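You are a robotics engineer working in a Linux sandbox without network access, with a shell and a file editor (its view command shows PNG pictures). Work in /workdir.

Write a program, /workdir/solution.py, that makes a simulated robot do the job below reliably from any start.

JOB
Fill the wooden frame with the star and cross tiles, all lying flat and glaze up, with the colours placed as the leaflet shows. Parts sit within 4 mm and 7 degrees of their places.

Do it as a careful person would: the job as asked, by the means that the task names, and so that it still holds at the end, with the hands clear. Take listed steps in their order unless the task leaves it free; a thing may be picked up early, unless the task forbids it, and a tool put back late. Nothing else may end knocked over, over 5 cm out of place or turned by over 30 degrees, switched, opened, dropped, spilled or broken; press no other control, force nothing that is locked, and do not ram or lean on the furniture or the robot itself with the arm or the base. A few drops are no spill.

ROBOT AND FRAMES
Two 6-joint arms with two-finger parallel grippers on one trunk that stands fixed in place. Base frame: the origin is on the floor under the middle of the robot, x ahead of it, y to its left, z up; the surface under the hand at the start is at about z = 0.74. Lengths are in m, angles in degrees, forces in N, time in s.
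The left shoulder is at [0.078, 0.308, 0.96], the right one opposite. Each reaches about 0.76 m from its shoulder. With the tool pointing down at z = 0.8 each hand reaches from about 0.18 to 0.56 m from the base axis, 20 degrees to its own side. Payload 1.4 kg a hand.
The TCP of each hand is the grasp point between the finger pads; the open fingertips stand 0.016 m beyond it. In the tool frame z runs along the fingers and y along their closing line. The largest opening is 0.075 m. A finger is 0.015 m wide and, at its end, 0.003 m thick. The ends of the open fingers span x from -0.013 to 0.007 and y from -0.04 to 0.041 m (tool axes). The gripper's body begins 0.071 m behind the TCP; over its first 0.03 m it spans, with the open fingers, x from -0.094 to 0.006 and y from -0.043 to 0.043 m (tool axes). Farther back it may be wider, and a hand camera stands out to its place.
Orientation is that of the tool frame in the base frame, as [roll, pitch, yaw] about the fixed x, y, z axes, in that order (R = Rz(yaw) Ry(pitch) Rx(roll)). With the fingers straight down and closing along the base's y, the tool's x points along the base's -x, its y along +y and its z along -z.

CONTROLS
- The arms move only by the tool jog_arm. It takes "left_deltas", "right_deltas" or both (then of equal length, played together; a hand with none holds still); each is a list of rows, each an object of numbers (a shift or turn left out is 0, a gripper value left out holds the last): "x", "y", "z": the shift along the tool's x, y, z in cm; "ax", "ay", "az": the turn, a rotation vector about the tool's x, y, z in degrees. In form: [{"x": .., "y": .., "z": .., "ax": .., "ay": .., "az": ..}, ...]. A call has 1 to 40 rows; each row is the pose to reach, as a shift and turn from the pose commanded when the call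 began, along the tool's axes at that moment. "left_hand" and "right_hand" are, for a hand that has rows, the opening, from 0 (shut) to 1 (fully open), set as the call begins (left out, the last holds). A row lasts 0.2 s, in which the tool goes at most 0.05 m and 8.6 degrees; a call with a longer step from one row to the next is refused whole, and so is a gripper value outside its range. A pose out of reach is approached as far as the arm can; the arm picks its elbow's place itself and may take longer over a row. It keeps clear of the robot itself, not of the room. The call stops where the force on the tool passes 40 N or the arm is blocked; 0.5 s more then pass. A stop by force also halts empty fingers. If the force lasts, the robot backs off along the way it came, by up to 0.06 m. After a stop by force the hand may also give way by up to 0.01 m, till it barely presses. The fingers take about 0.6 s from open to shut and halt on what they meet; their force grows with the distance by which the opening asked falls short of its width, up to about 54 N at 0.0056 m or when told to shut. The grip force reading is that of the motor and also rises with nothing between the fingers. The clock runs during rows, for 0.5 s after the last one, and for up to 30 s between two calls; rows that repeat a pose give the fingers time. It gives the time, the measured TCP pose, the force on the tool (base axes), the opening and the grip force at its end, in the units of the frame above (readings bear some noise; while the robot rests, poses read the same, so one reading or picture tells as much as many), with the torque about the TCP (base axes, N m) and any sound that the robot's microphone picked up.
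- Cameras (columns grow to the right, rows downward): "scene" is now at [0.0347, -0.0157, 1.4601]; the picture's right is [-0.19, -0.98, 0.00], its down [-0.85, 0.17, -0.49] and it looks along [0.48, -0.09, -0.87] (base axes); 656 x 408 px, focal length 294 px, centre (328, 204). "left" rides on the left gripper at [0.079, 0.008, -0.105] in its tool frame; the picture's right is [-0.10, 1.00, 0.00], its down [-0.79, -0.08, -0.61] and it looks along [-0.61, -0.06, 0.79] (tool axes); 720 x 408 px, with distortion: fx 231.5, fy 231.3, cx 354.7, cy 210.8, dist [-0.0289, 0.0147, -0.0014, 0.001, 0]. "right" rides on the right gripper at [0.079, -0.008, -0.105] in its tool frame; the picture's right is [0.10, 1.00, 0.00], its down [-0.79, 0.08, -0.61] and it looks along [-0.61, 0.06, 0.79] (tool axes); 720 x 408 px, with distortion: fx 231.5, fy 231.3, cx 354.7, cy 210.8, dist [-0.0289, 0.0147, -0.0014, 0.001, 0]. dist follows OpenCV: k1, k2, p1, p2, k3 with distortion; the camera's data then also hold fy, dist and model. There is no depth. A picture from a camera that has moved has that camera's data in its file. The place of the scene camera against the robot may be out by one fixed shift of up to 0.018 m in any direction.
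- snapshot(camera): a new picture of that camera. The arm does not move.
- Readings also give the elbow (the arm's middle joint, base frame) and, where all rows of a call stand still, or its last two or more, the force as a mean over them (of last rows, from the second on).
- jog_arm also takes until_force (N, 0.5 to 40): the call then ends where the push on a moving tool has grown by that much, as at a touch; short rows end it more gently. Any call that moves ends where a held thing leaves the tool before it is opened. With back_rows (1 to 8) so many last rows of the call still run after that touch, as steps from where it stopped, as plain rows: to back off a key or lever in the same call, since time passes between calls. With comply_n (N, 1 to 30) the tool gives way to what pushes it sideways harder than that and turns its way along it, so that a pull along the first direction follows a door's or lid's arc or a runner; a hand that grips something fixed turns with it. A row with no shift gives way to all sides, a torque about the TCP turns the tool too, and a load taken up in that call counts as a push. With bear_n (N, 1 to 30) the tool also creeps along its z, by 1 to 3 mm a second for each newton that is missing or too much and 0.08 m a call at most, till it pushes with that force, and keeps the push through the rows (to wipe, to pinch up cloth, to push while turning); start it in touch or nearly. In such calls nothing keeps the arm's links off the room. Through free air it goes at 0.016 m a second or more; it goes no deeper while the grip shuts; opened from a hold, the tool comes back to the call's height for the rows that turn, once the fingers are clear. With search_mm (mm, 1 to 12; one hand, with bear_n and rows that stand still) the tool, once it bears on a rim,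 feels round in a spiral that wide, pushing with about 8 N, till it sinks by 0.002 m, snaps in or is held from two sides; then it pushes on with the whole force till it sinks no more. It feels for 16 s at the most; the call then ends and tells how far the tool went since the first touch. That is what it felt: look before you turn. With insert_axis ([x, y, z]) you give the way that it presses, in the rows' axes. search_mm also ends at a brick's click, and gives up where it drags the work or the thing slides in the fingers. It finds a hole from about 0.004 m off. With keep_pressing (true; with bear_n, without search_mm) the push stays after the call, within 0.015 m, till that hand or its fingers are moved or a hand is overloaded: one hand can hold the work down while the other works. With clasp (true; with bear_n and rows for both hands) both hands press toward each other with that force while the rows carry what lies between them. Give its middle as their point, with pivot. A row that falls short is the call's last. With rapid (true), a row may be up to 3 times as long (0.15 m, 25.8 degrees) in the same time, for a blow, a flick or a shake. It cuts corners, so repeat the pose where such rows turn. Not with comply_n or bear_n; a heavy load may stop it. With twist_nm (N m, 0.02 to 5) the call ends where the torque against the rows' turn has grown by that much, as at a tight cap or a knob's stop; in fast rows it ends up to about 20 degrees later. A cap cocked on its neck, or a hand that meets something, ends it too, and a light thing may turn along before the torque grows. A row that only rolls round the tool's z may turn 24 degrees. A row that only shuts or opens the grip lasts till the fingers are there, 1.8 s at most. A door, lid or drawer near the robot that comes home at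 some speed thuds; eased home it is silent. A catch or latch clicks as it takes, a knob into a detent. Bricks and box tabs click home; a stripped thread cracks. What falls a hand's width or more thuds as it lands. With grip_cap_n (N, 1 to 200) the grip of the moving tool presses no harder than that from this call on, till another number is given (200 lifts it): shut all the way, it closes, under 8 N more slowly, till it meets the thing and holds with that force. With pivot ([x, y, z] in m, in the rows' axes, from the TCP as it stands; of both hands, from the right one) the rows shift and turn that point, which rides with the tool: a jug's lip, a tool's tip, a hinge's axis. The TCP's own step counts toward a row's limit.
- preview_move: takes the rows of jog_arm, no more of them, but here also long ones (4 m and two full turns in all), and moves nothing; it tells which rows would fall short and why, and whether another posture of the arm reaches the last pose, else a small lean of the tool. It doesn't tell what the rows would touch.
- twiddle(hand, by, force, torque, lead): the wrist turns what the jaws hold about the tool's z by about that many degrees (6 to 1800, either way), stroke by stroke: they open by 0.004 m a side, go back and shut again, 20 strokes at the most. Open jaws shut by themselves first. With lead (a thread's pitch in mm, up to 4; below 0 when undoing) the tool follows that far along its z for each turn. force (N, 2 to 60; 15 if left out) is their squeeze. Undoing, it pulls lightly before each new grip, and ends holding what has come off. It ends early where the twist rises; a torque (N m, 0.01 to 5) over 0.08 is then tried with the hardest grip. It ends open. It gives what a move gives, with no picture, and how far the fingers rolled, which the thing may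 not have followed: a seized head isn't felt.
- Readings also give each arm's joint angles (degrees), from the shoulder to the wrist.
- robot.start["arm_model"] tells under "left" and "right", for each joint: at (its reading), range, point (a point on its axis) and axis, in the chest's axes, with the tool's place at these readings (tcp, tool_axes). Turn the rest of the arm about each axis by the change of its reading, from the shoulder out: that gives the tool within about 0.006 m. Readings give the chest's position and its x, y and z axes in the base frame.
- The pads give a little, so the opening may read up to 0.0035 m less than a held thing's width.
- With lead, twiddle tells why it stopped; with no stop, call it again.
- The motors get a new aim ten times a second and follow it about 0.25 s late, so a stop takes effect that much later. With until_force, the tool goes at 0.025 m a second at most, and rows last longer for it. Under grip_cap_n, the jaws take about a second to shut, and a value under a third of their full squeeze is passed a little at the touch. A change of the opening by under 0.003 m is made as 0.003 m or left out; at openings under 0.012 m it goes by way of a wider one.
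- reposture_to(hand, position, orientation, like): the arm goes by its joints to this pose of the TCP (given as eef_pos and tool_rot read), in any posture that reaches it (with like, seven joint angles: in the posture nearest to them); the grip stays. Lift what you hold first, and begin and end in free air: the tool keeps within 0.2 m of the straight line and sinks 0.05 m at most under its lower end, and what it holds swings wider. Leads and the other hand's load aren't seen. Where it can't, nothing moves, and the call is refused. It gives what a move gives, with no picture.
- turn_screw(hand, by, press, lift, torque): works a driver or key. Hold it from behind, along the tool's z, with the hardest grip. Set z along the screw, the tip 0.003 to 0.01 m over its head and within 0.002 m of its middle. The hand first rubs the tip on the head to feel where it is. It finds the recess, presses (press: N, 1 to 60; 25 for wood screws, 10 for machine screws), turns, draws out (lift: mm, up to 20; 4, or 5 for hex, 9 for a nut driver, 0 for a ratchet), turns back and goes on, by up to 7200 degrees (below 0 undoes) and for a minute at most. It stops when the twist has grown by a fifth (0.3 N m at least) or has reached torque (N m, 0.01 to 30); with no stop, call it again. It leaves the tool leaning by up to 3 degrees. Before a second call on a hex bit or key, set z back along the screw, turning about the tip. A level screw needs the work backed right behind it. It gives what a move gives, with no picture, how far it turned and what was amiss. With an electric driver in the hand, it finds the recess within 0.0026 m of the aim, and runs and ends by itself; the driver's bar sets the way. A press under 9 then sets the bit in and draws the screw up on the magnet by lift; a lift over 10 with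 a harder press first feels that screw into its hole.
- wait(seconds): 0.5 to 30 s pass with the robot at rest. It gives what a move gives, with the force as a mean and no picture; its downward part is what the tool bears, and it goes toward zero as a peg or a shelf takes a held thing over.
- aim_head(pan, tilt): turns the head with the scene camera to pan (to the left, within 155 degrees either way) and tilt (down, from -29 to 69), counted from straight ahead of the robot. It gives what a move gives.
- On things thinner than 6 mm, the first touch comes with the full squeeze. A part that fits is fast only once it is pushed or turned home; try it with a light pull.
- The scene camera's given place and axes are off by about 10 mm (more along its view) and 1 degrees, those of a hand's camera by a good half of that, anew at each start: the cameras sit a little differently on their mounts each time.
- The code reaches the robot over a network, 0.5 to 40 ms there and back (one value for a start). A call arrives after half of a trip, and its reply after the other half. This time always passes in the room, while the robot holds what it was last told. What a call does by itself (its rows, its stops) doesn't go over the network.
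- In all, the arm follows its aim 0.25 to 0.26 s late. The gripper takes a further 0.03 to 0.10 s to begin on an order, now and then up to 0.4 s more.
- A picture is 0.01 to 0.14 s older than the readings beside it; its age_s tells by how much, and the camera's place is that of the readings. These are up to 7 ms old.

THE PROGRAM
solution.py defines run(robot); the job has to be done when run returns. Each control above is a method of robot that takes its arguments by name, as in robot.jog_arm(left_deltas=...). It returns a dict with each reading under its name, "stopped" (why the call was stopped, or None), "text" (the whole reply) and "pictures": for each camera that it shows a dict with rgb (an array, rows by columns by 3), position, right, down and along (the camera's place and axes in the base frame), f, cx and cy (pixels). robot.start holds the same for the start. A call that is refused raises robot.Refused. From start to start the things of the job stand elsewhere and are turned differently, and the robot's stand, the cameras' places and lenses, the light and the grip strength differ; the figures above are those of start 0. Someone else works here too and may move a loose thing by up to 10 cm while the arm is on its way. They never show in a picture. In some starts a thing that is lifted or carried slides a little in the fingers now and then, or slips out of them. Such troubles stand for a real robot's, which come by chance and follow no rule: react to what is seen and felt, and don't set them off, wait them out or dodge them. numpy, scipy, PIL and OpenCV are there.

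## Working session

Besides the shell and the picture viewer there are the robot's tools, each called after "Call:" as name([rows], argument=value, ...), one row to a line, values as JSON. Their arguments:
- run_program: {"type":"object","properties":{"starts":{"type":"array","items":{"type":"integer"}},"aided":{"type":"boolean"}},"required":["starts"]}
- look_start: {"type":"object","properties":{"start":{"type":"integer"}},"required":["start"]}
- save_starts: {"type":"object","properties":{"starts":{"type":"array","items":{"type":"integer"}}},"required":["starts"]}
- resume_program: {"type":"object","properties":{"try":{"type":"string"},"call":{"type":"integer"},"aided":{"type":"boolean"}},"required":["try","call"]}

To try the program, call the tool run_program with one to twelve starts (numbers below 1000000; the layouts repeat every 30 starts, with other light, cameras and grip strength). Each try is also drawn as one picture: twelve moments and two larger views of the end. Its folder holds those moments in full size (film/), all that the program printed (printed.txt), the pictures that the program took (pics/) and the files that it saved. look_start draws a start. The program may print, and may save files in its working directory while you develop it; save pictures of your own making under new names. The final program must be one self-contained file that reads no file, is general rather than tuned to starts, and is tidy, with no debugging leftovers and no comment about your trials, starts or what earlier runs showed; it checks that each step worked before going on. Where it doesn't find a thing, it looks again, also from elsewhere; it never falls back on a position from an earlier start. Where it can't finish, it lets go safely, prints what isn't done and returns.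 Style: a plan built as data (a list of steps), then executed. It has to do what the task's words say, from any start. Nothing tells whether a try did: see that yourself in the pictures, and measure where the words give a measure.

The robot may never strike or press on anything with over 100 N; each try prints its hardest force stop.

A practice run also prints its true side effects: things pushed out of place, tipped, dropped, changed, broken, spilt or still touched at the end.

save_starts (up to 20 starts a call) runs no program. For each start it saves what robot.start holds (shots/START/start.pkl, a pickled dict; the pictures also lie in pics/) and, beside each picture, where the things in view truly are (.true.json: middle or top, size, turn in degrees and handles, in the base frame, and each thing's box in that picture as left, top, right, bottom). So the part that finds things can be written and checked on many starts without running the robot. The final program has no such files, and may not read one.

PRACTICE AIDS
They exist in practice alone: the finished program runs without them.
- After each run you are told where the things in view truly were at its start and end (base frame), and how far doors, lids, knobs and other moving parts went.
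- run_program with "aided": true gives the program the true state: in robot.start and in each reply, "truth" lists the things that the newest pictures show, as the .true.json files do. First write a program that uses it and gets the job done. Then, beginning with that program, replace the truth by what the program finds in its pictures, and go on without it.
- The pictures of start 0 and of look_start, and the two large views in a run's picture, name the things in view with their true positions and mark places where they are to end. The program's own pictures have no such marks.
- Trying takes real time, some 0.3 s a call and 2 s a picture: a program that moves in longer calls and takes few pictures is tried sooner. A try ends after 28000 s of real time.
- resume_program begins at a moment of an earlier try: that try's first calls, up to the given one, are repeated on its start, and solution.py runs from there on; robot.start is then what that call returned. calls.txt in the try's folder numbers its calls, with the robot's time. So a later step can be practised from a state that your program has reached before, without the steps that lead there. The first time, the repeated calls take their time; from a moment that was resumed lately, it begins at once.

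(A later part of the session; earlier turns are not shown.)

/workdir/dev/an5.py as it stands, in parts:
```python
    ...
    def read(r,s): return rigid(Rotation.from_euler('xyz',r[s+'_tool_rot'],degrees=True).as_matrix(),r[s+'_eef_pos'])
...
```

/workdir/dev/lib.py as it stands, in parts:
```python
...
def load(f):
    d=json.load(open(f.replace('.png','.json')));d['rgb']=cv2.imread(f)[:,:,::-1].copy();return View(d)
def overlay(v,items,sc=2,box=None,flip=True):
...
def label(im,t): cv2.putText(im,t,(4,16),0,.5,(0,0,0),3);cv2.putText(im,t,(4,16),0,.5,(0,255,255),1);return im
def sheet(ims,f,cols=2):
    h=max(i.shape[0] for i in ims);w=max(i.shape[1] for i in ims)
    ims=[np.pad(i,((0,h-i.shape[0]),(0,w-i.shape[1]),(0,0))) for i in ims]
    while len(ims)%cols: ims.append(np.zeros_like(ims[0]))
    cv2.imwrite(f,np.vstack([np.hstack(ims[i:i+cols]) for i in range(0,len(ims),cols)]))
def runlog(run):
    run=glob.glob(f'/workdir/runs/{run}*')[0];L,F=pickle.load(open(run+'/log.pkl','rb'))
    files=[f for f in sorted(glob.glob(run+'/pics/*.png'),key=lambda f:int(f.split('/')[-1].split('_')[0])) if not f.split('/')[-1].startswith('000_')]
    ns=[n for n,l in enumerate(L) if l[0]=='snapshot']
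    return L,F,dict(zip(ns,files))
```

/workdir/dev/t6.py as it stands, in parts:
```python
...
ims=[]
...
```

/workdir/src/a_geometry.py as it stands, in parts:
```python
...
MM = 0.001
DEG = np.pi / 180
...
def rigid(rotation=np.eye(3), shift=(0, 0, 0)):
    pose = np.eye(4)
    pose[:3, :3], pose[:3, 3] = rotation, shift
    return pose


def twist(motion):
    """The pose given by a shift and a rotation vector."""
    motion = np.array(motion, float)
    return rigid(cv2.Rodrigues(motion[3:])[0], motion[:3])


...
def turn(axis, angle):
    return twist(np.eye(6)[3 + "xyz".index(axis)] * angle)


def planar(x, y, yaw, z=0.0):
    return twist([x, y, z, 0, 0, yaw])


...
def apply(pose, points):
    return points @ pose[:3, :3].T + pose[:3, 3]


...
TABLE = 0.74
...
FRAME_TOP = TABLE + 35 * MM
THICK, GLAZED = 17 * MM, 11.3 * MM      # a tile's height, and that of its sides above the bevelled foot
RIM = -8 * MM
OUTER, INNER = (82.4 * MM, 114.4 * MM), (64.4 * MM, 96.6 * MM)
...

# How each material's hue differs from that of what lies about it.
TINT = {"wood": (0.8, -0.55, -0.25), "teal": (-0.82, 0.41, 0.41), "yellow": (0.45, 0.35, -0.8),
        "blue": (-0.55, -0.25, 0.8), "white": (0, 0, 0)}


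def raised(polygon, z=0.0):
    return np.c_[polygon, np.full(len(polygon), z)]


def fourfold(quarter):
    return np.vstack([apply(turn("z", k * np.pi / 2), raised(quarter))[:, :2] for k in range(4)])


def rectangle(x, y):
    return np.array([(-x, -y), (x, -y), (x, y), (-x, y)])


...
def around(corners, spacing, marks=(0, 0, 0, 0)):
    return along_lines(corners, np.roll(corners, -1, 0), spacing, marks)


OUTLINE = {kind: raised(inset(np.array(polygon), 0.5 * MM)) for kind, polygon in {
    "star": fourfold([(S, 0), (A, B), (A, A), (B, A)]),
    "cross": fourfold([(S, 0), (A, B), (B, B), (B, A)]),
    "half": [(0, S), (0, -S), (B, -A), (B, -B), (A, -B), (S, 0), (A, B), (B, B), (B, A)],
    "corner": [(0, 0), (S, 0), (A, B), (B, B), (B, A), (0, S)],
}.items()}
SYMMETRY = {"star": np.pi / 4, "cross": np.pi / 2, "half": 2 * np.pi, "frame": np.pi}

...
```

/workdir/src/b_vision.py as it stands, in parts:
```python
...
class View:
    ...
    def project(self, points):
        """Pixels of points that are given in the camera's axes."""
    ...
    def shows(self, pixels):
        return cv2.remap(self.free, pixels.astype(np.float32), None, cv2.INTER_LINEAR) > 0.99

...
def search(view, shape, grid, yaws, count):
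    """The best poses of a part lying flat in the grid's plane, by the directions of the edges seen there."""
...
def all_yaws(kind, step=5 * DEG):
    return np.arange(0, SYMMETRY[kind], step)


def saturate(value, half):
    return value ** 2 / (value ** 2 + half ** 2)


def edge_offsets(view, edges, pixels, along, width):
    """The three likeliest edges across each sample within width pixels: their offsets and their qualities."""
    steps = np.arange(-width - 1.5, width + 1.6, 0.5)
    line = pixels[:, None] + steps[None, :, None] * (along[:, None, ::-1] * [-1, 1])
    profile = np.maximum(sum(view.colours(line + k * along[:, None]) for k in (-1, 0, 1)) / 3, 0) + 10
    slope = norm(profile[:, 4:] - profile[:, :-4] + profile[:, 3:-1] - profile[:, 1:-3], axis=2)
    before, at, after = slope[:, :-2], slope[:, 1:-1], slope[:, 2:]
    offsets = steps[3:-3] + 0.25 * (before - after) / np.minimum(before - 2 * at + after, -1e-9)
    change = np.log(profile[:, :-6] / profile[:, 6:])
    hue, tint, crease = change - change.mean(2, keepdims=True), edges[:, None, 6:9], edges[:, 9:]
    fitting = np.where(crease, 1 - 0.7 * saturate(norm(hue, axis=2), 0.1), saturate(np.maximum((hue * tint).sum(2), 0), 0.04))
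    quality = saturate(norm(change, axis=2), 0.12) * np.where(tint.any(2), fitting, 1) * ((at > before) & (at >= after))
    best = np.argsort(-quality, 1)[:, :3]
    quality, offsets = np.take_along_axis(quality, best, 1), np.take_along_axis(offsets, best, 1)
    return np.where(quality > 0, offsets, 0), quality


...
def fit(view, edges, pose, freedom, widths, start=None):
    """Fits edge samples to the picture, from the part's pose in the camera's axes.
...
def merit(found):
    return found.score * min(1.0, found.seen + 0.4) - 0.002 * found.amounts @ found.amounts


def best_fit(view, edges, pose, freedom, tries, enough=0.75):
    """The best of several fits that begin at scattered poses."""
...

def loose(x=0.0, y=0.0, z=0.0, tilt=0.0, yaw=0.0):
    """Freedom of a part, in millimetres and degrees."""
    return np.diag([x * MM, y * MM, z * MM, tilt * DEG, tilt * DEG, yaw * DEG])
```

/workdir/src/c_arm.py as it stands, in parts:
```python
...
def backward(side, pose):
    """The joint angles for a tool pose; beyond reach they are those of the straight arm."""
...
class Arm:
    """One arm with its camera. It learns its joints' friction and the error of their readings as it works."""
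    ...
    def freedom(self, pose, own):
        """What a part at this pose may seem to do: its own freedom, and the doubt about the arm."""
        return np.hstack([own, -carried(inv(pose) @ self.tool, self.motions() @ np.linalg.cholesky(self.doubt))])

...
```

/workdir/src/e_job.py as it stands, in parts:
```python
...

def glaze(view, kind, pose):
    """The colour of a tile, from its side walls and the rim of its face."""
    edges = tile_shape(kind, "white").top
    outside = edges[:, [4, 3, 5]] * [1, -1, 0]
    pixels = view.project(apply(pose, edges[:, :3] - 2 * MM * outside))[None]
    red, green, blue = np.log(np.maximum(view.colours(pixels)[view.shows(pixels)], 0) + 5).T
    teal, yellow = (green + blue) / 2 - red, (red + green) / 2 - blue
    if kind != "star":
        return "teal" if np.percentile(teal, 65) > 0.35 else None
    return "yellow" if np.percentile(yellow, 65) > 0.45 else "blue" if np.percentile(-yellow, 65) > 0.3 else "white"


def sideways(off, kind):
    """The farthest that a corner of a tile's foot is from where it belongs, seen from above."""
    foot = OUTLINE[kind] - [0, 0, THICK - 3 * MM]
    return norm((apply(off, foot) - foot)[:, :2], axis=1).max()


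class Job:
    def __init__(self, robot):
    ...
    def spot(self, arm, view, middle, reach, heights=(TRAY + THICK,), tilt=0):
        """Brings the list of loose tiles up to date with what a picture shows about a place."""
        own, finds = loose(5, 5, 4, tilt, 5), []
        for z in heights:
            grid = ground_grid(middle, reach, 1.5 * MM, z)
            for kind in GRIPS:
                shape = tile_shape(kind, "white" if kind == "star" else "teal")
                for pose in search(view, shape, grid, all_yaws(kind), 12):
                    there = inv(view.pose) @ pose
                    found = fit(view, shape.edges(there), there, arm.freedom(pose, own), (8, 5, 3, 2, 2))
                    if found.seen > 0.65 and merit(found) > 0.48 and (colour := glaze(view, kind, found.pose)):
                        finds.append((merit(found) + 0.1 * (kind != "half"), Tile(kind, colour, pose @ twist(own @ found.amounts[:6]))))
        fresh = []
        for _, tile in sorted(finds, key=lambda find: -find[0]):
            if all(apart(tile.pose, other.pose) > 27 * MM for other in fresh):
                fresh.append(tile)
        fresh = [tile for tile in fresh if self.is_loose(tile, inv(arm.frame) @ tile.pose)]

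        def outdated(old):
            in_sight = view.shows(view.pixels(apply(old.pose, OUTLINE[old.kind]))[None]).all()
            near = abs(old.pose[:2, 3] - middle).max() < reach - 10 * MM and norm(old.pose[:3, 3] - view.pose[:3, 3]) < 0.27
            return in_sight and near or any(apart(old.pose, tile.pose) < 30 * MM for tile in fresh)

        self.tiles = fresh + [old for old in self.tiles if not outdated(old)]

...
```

View /workdir/dev/a.png

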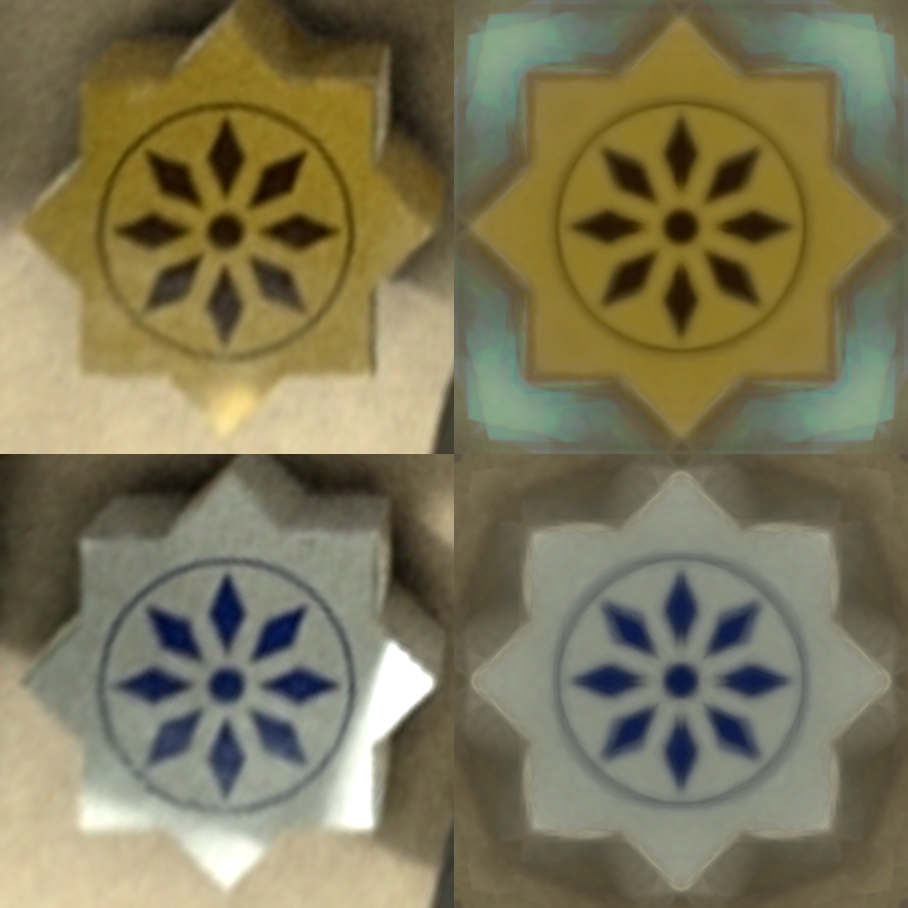

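```bash
cd /workdir; mkdir -p dev/src_v2; cp src/*.py dev/src_v2/; python3 - <<'E'
import re
t=open('src/a_geometry.py').read()
t=t.replace('''# How each material's hue differs from that of what lies about it.
TINT = {"wood": (0.8, -0.55, -0.25), "teal": (-0.82, 0.41, 0.41), "yellow": (0.45, 0.35, -0.8),
        "blue": (-0.55, -0.25, 0.8), "white": (0, 0, 0)}
''','''# How each material's colour differs from that of what lies about it.
TINT = {"wood": (0.8, -0.55, -0.25), "teal": (-0.82, 0.41, 0.41), "yellow": (0.45, 0.35, -0.8),
        "blue": (-0.55, -0.25, 0.8), "white": (0, 0, 0), "light": (0.58, 0.58, 0.58), "dark": (-0.58, -0.58, -0.58)}
INK = {"yellow": "dark", "white": "dark", "blue": "light"}
''')
t=t.replace('''def fourfold(quarter):
    return np.vstack([apply(turn("z", k * np.pi / 2), raised(quarter))[:, :2] for k in range(4)])
''','''def repeated(points, times):
    return np.array([apply(turn("z", 2 * np.pi * k / times), raised(points)) for k in range(times)])


def fourfold(quarter):
    return np.vstack(repeated(quarter, 4))[:, :2]
''')
a=t.index('SYMMETRY = {');
t=t[:a]+'''DIAMONDS = repeated(np.array([(4.6, 0), (11, -2.7), (17, 0), (11, 2.7)]) * MM, 8)     # printed on each star
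SYMMETRY = {"star": np.pi / 4, "cross": np.pi / 2, "half": 2 * np.pi, "frame": np.pi}


@dataclass
class Prism:
    outline: np.ndarray     # of its top: anticlockwise, or clockwise for a hollow
    depth: float
    colour: str
    spacing: float          # of its edge samples
    prints: tuple = ()


class Shape:
    """Upright prisms, as edge samples and as a map of heights."""
    CELL = 0.5 * MM

    def __init__(self, prisms):
        corners = np.vstack([prism.outline[:, :2] for prism in prisms])
        self.origin = corners.min(0) - 2 * MM
        self.map = np.full(((corners.max(0) - self.origin) / self.CELL + 4).astype(int)[::-1], -1, np.float32)
        parts = []
        for owner, prism in enumerate(prisms):
            cells = ((prism.outline[:, :2] - self.origin) / self.CELL * 16).round().astype(np.int32)
            hollow = cv2.contourArea(cells, oriented=True) < 0
            cv2.fillPoly(self.map, [cells], prism.outline[:, 2].max() - hollow * prism.depth, shift=4)
            tint = TINT[prism.colour]
            parts += [(around(prism.outline, prism.spacing, (*tint, 1)), owner, True),
                      (around(prism.outline - [0, 0, prism.depth], 1.3 * prism.spacing, (*tint, 0)), owner, False),
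                      *((around(mark, 1.2 * prism.spacing, (*TINT[INK[prism.colour]], 0)), owner, True) for mark in prism.prints)]
        self.map = cv2.erode(self.map, np.ones((3, 3)))
        self.samples = np.vstack([rows for rows, _, _ in parts])
        self.owner, self.upper = (np.concatenate([[part[k]] * len(part[0]) for part in parts]) for k in (1, 2))
        beyond = self.samples[:, :3] + 3 * MM * np.cross(self.samples[:, 3:6], (0, 0, 1))
        self.samples[:, 9] *= self.heights(beyond)[:, 0] < beyond[:, 2] - 3 * MM
        self.top = self.samples[self.upper]

    def sample(self, layer, points, outside):
        cells = ((points[..., :2] - self.origin) / self.CELL).astype(np.float32)
        return cv2.remap(layer, cells.reshape(len(cells), -1, 2), None, cv2.INTER_NEAREST, borderValue=outside)

    def heights(self, points):
        return self.sample(self.map, points, -1)

    def edges(self, pose, owner=None):
        """The samples (of all prisms or of one) that a camera sees, given the shape's pose in the camera's axes."""
        chosen = slice(None) if owner is None else self.owner == owner
        eye, rows = inv(pose)[:3, 3], self.samples[chosen].copy()
        sight = eye - rows[:, :3]
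        rays = rows[:, None, :3] + (sight / np.maximum(sight[:, 2:], MM))[:, None] * np.arange(1, 36)[:, None] * MM
        facing = np.cross(rows[:, 3:6], sight)[:, 2] < 0
        shown = (self.heights(rays) < rays[..., 2]).all(1) & (facing | self.upper[chosen])
        rows[:, 9] *= facing
        return rows[shown]


@dataclass(eq=False)
class Tile:
    kind: str
    colour: str
    pose: np.ndarray

    def prism(self, spacing, base=np.eye(4)):
        prints = tuple(apply(base @ self.pose, DIAMONDS)) if self.kind == "star" else ()
        return Prism(apply(base @ self.pose, OUTLINE[self.kind]), GLAZED, self.colour, spacing, prints)


@cache
def tile_shape(kind, colour):
    return Shape([Tile(kind, colour, np.eye(4)).prism(2 * MM)])


def frame_prisms(laid, base=np.eye(4)):
    """The frame with its fixed corner pieces and the tiles that lie in it."""
    corners = [Tile("corner", "teal", planar(x, y, k * np.pi / 2)) for k, (x, y) in enumerate(rectangle(2 * S, 3 * S))]
    return [Prism(apply(base, raised(rectangle(*OUTER), RIM)), FRAME_TOP + RIM - TABLE, "wood", 3 * MM),
            Prism(apply(base, raised(rectangle(*INNER), RIM)[::-1]), THICK + RIM - 0.4 * MM, "wood", 3.5 * MM),
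            *(corner.prism(2.5 * MM, base) for corner in corners), *(tile.prism(4 * MM, base) for tile in laid)]


EMPTY_FRAME = Shape(frame_prisms([]))
'''
open('src/a_geometry.py','w').write(t)

t=open('src/b_vision.py').read()
t=t.replace('saturate(np.maximum((hue * tint).sum(2), 0), 0.04))','saturate(np.maximum((change * tint).sum(2), 0), 0.04))')
t=t.replace('''def loose(x=0.0''','''def glaze(view, kind, pose):
    """The colour of a tile at a pose in the camera's axes; None if what is there has no glaze of that kind."""
    def logs(points):
        pixels = view.project(apply(pose, points))[None]
        return np.log(np.maximum(view.colours(pixels)[0], 0) + 5), view.shows(pixels)[0]

    if kind != "star":
        edges = tile_shape(kind, "teal").samples
        colours, shown = logs(edges[:, :3] - 2 * MM * np.cross(edges[:, 3:6], (0, 0, 1)))
        return "teal" if shown.any() and np.percentile(colours[shown] @ [-1, 0.5, 0.5], 70) > 0.33 else None
    spots = DIAMONDS.mean(1)
    (ink, shown), (ground, also) = logs(spots), logs(1.4 * apply(turn("z", np.pi / 8), spots))
    ink, ground = ink[shown & also], ground[shown & also]
    if len(ink) < 3 or abs(contrast := np.median((ink - ground).mean(1))) < 0.06:
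        return None
    return "blue" if contrast > 0 else "yellow" if np.mean((ink + ground) @ [0.5, 0.5, -1]) > 0.25 else "white"


def loose(x=0.0''')
open('src/b_vision.py','w').write(t)

t=open('src/e_job.py').read()
a=t.index('def glaze(');b=t.index('def sideways(')
t=t[:a]+t[b:]
t=t.replace('''                shape = tile_shape(kind, "white" if kind == "star" else "teal")
                for pose in search(view, shape, grid, all_yaws(kind), 12):
                    there = inv(view.pose) @ pose
                    found = fit(view, shape.edges(there), there, arm.freedom(pose, own), (8, 5, 3, 2, 2))
                    if found.seen > 0.65 and merit(found) > 0.48 and (colour := glaze(view, kind, found.pose)):
                        finds.append((merit(found) + 0.1 * (kind != "half"), Tile(kind, colour, pose @ twist(own @ found.amounts[:6]))))
''','''                for pose in search(view, tile_shape(kind, "white" if kind == "star" else "teal"), grid, all_yaws(kind), 12):
                    there = inv(view.pose) @ pose
                    if not (colour := glaze(view, kind, there)):
                        continue
                    found = best_fit(view, tile_shape(kind, colour).edges(there), there, arm.freedom(pose, own), 0)
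                    if found.seen > 0.65 and merit(found) > 0.48 and glaze(view, kind, found.pose) == colour:
                        finds.append((merit(found) + 0.1 * (kind != "half"), Tile(kind, colour, pose @ twist(own @ found.amounts[:6]))))
''')
open('src/e_job.py','w').write(t)
E
cat dev/t8.py | head -30; grep -l "spot" dev/t*.py
```

```text
exec(open('/workdir/dev/t6.py').read().split('ims=[]')[0])
v,f=masked(95)
HAND_BODY = np.vstack([raised(rectangle(8 * MM, 62 * MM), z) for z in (-62 * MM, -90 * MM)])
def model2(g):
    X=model(g[:8])[0];cm=np.array([t[0]=='c' or (t[0]=='f' and t[1]!='l') for t in T]);wall=cm&np.array([t[-1] in '05' for t in T])
    out=X[:,[4,3,5]]*[1,-1,0];X[wall,:3]+=out[wall]*g[8];X[cm,:2]+=np.sign(X[cm,:2])*g[9:11];X[hole,3:]*=-1;return X
def setv(v,g,v0): v.focus=v0[0]*(1+g[11]*10)*[1,1+g[14]*10];v.centre=v0[1]+g[12:14]*1e3;v.distortion=np.array(v0[2])+[g[15]*10,0,0,0,0]
FIX=eval(sys.argv[4]);g=np.r_[G0,np.zeros(8)];N=len(g);pics=[masked(n) for n in (31,33,35,40,44,59,61,77,80,95,97,99,105)];v0=(pics[0][0].focus.copy(),pics[0][0].centre.copy(),list(pics[0][0].distortion));poses=[f[3] for v,f in pics]
for it in range(4):
  tot=np.zeros((N,N));b=np.zeros(N);E=model2(g);D=[model2(g+np.eye(N)[i]*1e-4) for i in range(N)];sc=[]
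  for j,(v,f) in enumerate(pics):
    setv(v,g,v0);pose=poses[j];C=inv(pose)[:3,3];ok=vis(E,C);X=np.c_[E,tint,(np.cross(E[:,3:6],C-E[:,:3])[:,2]<0)&top]
    r=best_fit(v,X[ok],pose,loose(3,3,3,1,1),6,.99);poses[j]=r.pose;sc.append(r.score)
    p=apply(r.pose,E[:,:3]);px=v.project(p);ok&=v.shows(px[None])[0]
    al=v.project(p+1e-4*E[:,3:]@r.pose[:3,:3].T)-px;al/=norm(al,axis=1)[:,None];o,q=edge_offsets(v,px,al,3,X[:,6:])
    k=np.argmax(q*np.exp(-o**2/8),1);o=o[np.arange(len(o)),k];q=q[np.arange(len(o)),k]
    nrm=al[:,::-1]*[-1,1];J=[]
    for i in range(6): J.append(((v.project(apply(r.pose@twist(np.eye(6)[i]*1e-4),E[:,:3]))-px)*nrm).sum(1)/1e-4)
    for i in range(N): setv(v,g+np.eye(N)[i]*1e-4,v0);J.append(((v.project(apply(r.pose,D[i][:,:3]))-px)*nrm).sum(1)/1e-4)
    J=np.array(J).T[ok];w=(q/(1+(o/1.5)**2)**2)[ok];I=J.T@(J*w[:,None]);gg=J.T@(w*o[ok])
    K_=I[6:,:6]@inv(I[:6,:6]);tot+=I[6:,6:]-K_@I[:6,6:];b+=gg[6:]-K_@gg[:6]
  tot[np.ix_(FIX,FIX)]+=1e12*np.eye(len(FIX));g=g+np.linalg.solve(tot,b);it==3 and print(np.array(sc),"\n",g*1e3)
print(np.sqrt(np.diag(inv(tot)))*1e3)
```

```bash
cd /workdir; cat > dev/t13.py <<'E'
# spot test on hand pictures taken before any tile was moved
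exec(open('/workdir/dev/lib.py').read())
def truth(s):
    T={}
    for f in glob.glob(f'/workdir/shots/{s}/pics/*.true.json'):
        for t in json.load(open(f))['things']:
            if t['name'].endswith(' tile'): T[tuple(t['centre'])]=t
    return list(T.values())
def name(t): w=t['name'].split();return ('half','teal') if w[0]=='half' else ('cross','teal') if w[0]=='cross' else ('star',w[0])
def fake(f,side,err=np.zeros(6),cam=None):
    v=load(f);arm=Arm.__new__(Arm);arm.side=side
    given=rigid(np.transpose([[-.1,1,0],[-.79,-.08,-.61],[-.61,-.06,.79]] if side=='left' else [[.1,1,0],[-.79,.08,-.61],[-.61,.06,.79]]),[.079,.008*(1 if side=='left' else -1),-.105]);given[:3,:3]=Rotation.from_matrix(given[:3,:3]).as_matrix()
    arm.joints=backward(side,v.pose@inv(given));arm.camera=given if cam is None else cam;arm.error=err;arm.doubt=np.diag(np.array([.3,1,1,1,1,.3])*DEG)**2;arm.opening=.075
    arm.picture=lambda:v;return arm,arm.look()
if __name__=='__main__':
  run=sys.argv[1];L,F,P=runlog(run);start=glob.glob(f'/workdir/runs/{run}*')[0].split('start')[-1];T=truth(start);tot=Counter()
  for n,f in P.items():
    if not int(sys.argv[2])<=n<=int(sys.argv[3]) or 'scene' in f: continue
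    side='left' if 'left' in f else 'right';prev=[x for x in F if x.get('side')==side and x['n']<=n]
    if not prev: continue
    x=prev[-1];a0,_=fake(P[x['n']],side);err=backward(side,x['tool'])-a0.joints
    arm,v=fake(f,side,err,x['cam']);job=Job.__new__(Job);job.tiles=[];job.is_loose=lambda *a:True;arm.frame=np.eye(4)
    look=v.pose[:3,3]+v.pose[:3,2]*(.763-v.pose[2,3])/v.pose[2,2];t0=time.time();job.spot(arm,v,look[:2],.2);s=''
    for t in job.tiles:
        m=min(T,key=lambda u:norm(np.array(u['centre'][:2])-t.pose[:2,3]));d=norm(np.array(m['centre'][:2])-t.pose[:2,3])
        k='ok' if d<.035 and name(m)==(t.kind,t.colour) else 'WRONG' if d<.035 else 'GHOST';tot[k]+=1
        if k!='ok': s+=' %s:%s%s(%.0f,%.0f)'%(k,t.kind[0],t.colour[0],*t.pose[:2,3]*1e3)
    for u in T:
        c=np.r_[u['centre'][:2],.763]
        if norm(c-v.pose[:3,3])<.27 and v.shows(v.pixels(c+raised(rectangle(.03,.03)))[None]).all() and not any(norm(t.pose[:2,3]-c[:2])<.035 for t in job.tiles): s+=' MISS:%s%s(%.0f,%.0f)'%(name(u)[0][0],name(u)[1][0],*c[:2]*1e3);tot['miss']+=1
    if s: print(n,side[0],len(job.tiles),s)
  print(dict(tot),'%.1fs'%(time.time()-t0))
E
python3 dev/t13.py 014 10 96
```

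```text
13 l 1  GHOST:ht(500,-156)
54 l 5  MISS:sb(386,251)
56 l 0  MISS:sw(471,247)
59 r 6  GHOST:ht(392,-341) MISS:ht(407,-304)
61 r 2  MISS:ht(408,-218) MISS:ht(408,-399) MISS:ht(407,-304) MISS:ht(469,-311)
63 r 0  MISS:ht(474,-226)
70 l 3  MISS:sb(393,427)
76 l 0  MISS:ct(569,285)
95 r 3  MISS:ht(408,-218)
{'GHOST': 2, 'ok': 55, 'miss': 11} 1.1s
```

```bash
cd /workdir; rm -f dev/a.png; cat > dev/t14.py <<'E'
__name__='x';exec(open('/workdir/dev/t13.py').read())
run=sys.argv[1];L,F,P=runlog(run);ims=[]
for n in map(int,sys.argv[2:]):
    f=P[n];side='left' if 'left' in f else 'right';x=[x for x in F if x.get('side')==side and x['n']<=n][-1]
    a0,_=fake(P[x['n']],side);err=backward(side,x['tool'])-a0.joints;arm,v=fake(f,side,err,x['cam'])
    job=Job.__new__(Job);job.tiles=[];job.is_loose=lambda *a:True;arm.frame=np.eye(4)
    look=v.pose[:3,3]+v.pose[:3,2]*(.763-v.pose[2,3])/v.pose[2,2];job.spot(arm,v,look[:2],.2)
    print(n,np.round(err/DEG,1),[(t.kind[0]+t.colour[0],int(t.pose[2,3]*1e3)) for t in job.tiles])
    ims.append(label(overlay(v,[(tile_shape(t.kind,t.colour).top,inv(v.pose)@t.pose,(255,0,255)) for t in job.tiles],1),str(n)))
sheet(ims,'/workdir/dev/a.png',2)
E
python3 dev/t14.py 014 54 56 59 61 63 70
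```

```text
54 [-0.4 -0.3  0.3 -0.7  2.1 -0.4] [('sw', 763), ('sw', 762), ('sy', 762), ('sb', 764), ('ct', 760)]
56 [-0.4 -0.3  0.3 -0.7  2.1 -0.4] []
59 [-0.5  0.2  1.5  0.1  3.4  0.8] [('ht', 759), ('ht', 762), ('ct', 759), ('ht', 760), ('ht', 761), ('ht', 753)]
61 [-0.5  0.2  1.5  0.1  3.4  0.8] [('ct', 757), ('ht', 761)]
63 [-0.5  0.2  1.5  0.1  3.4  0.8] []
70 [-0.2 -0.3  0.6 -0.8  1.4 -1.3] [('sw', 761), ('sy', 760), ('sy', 760)]
```

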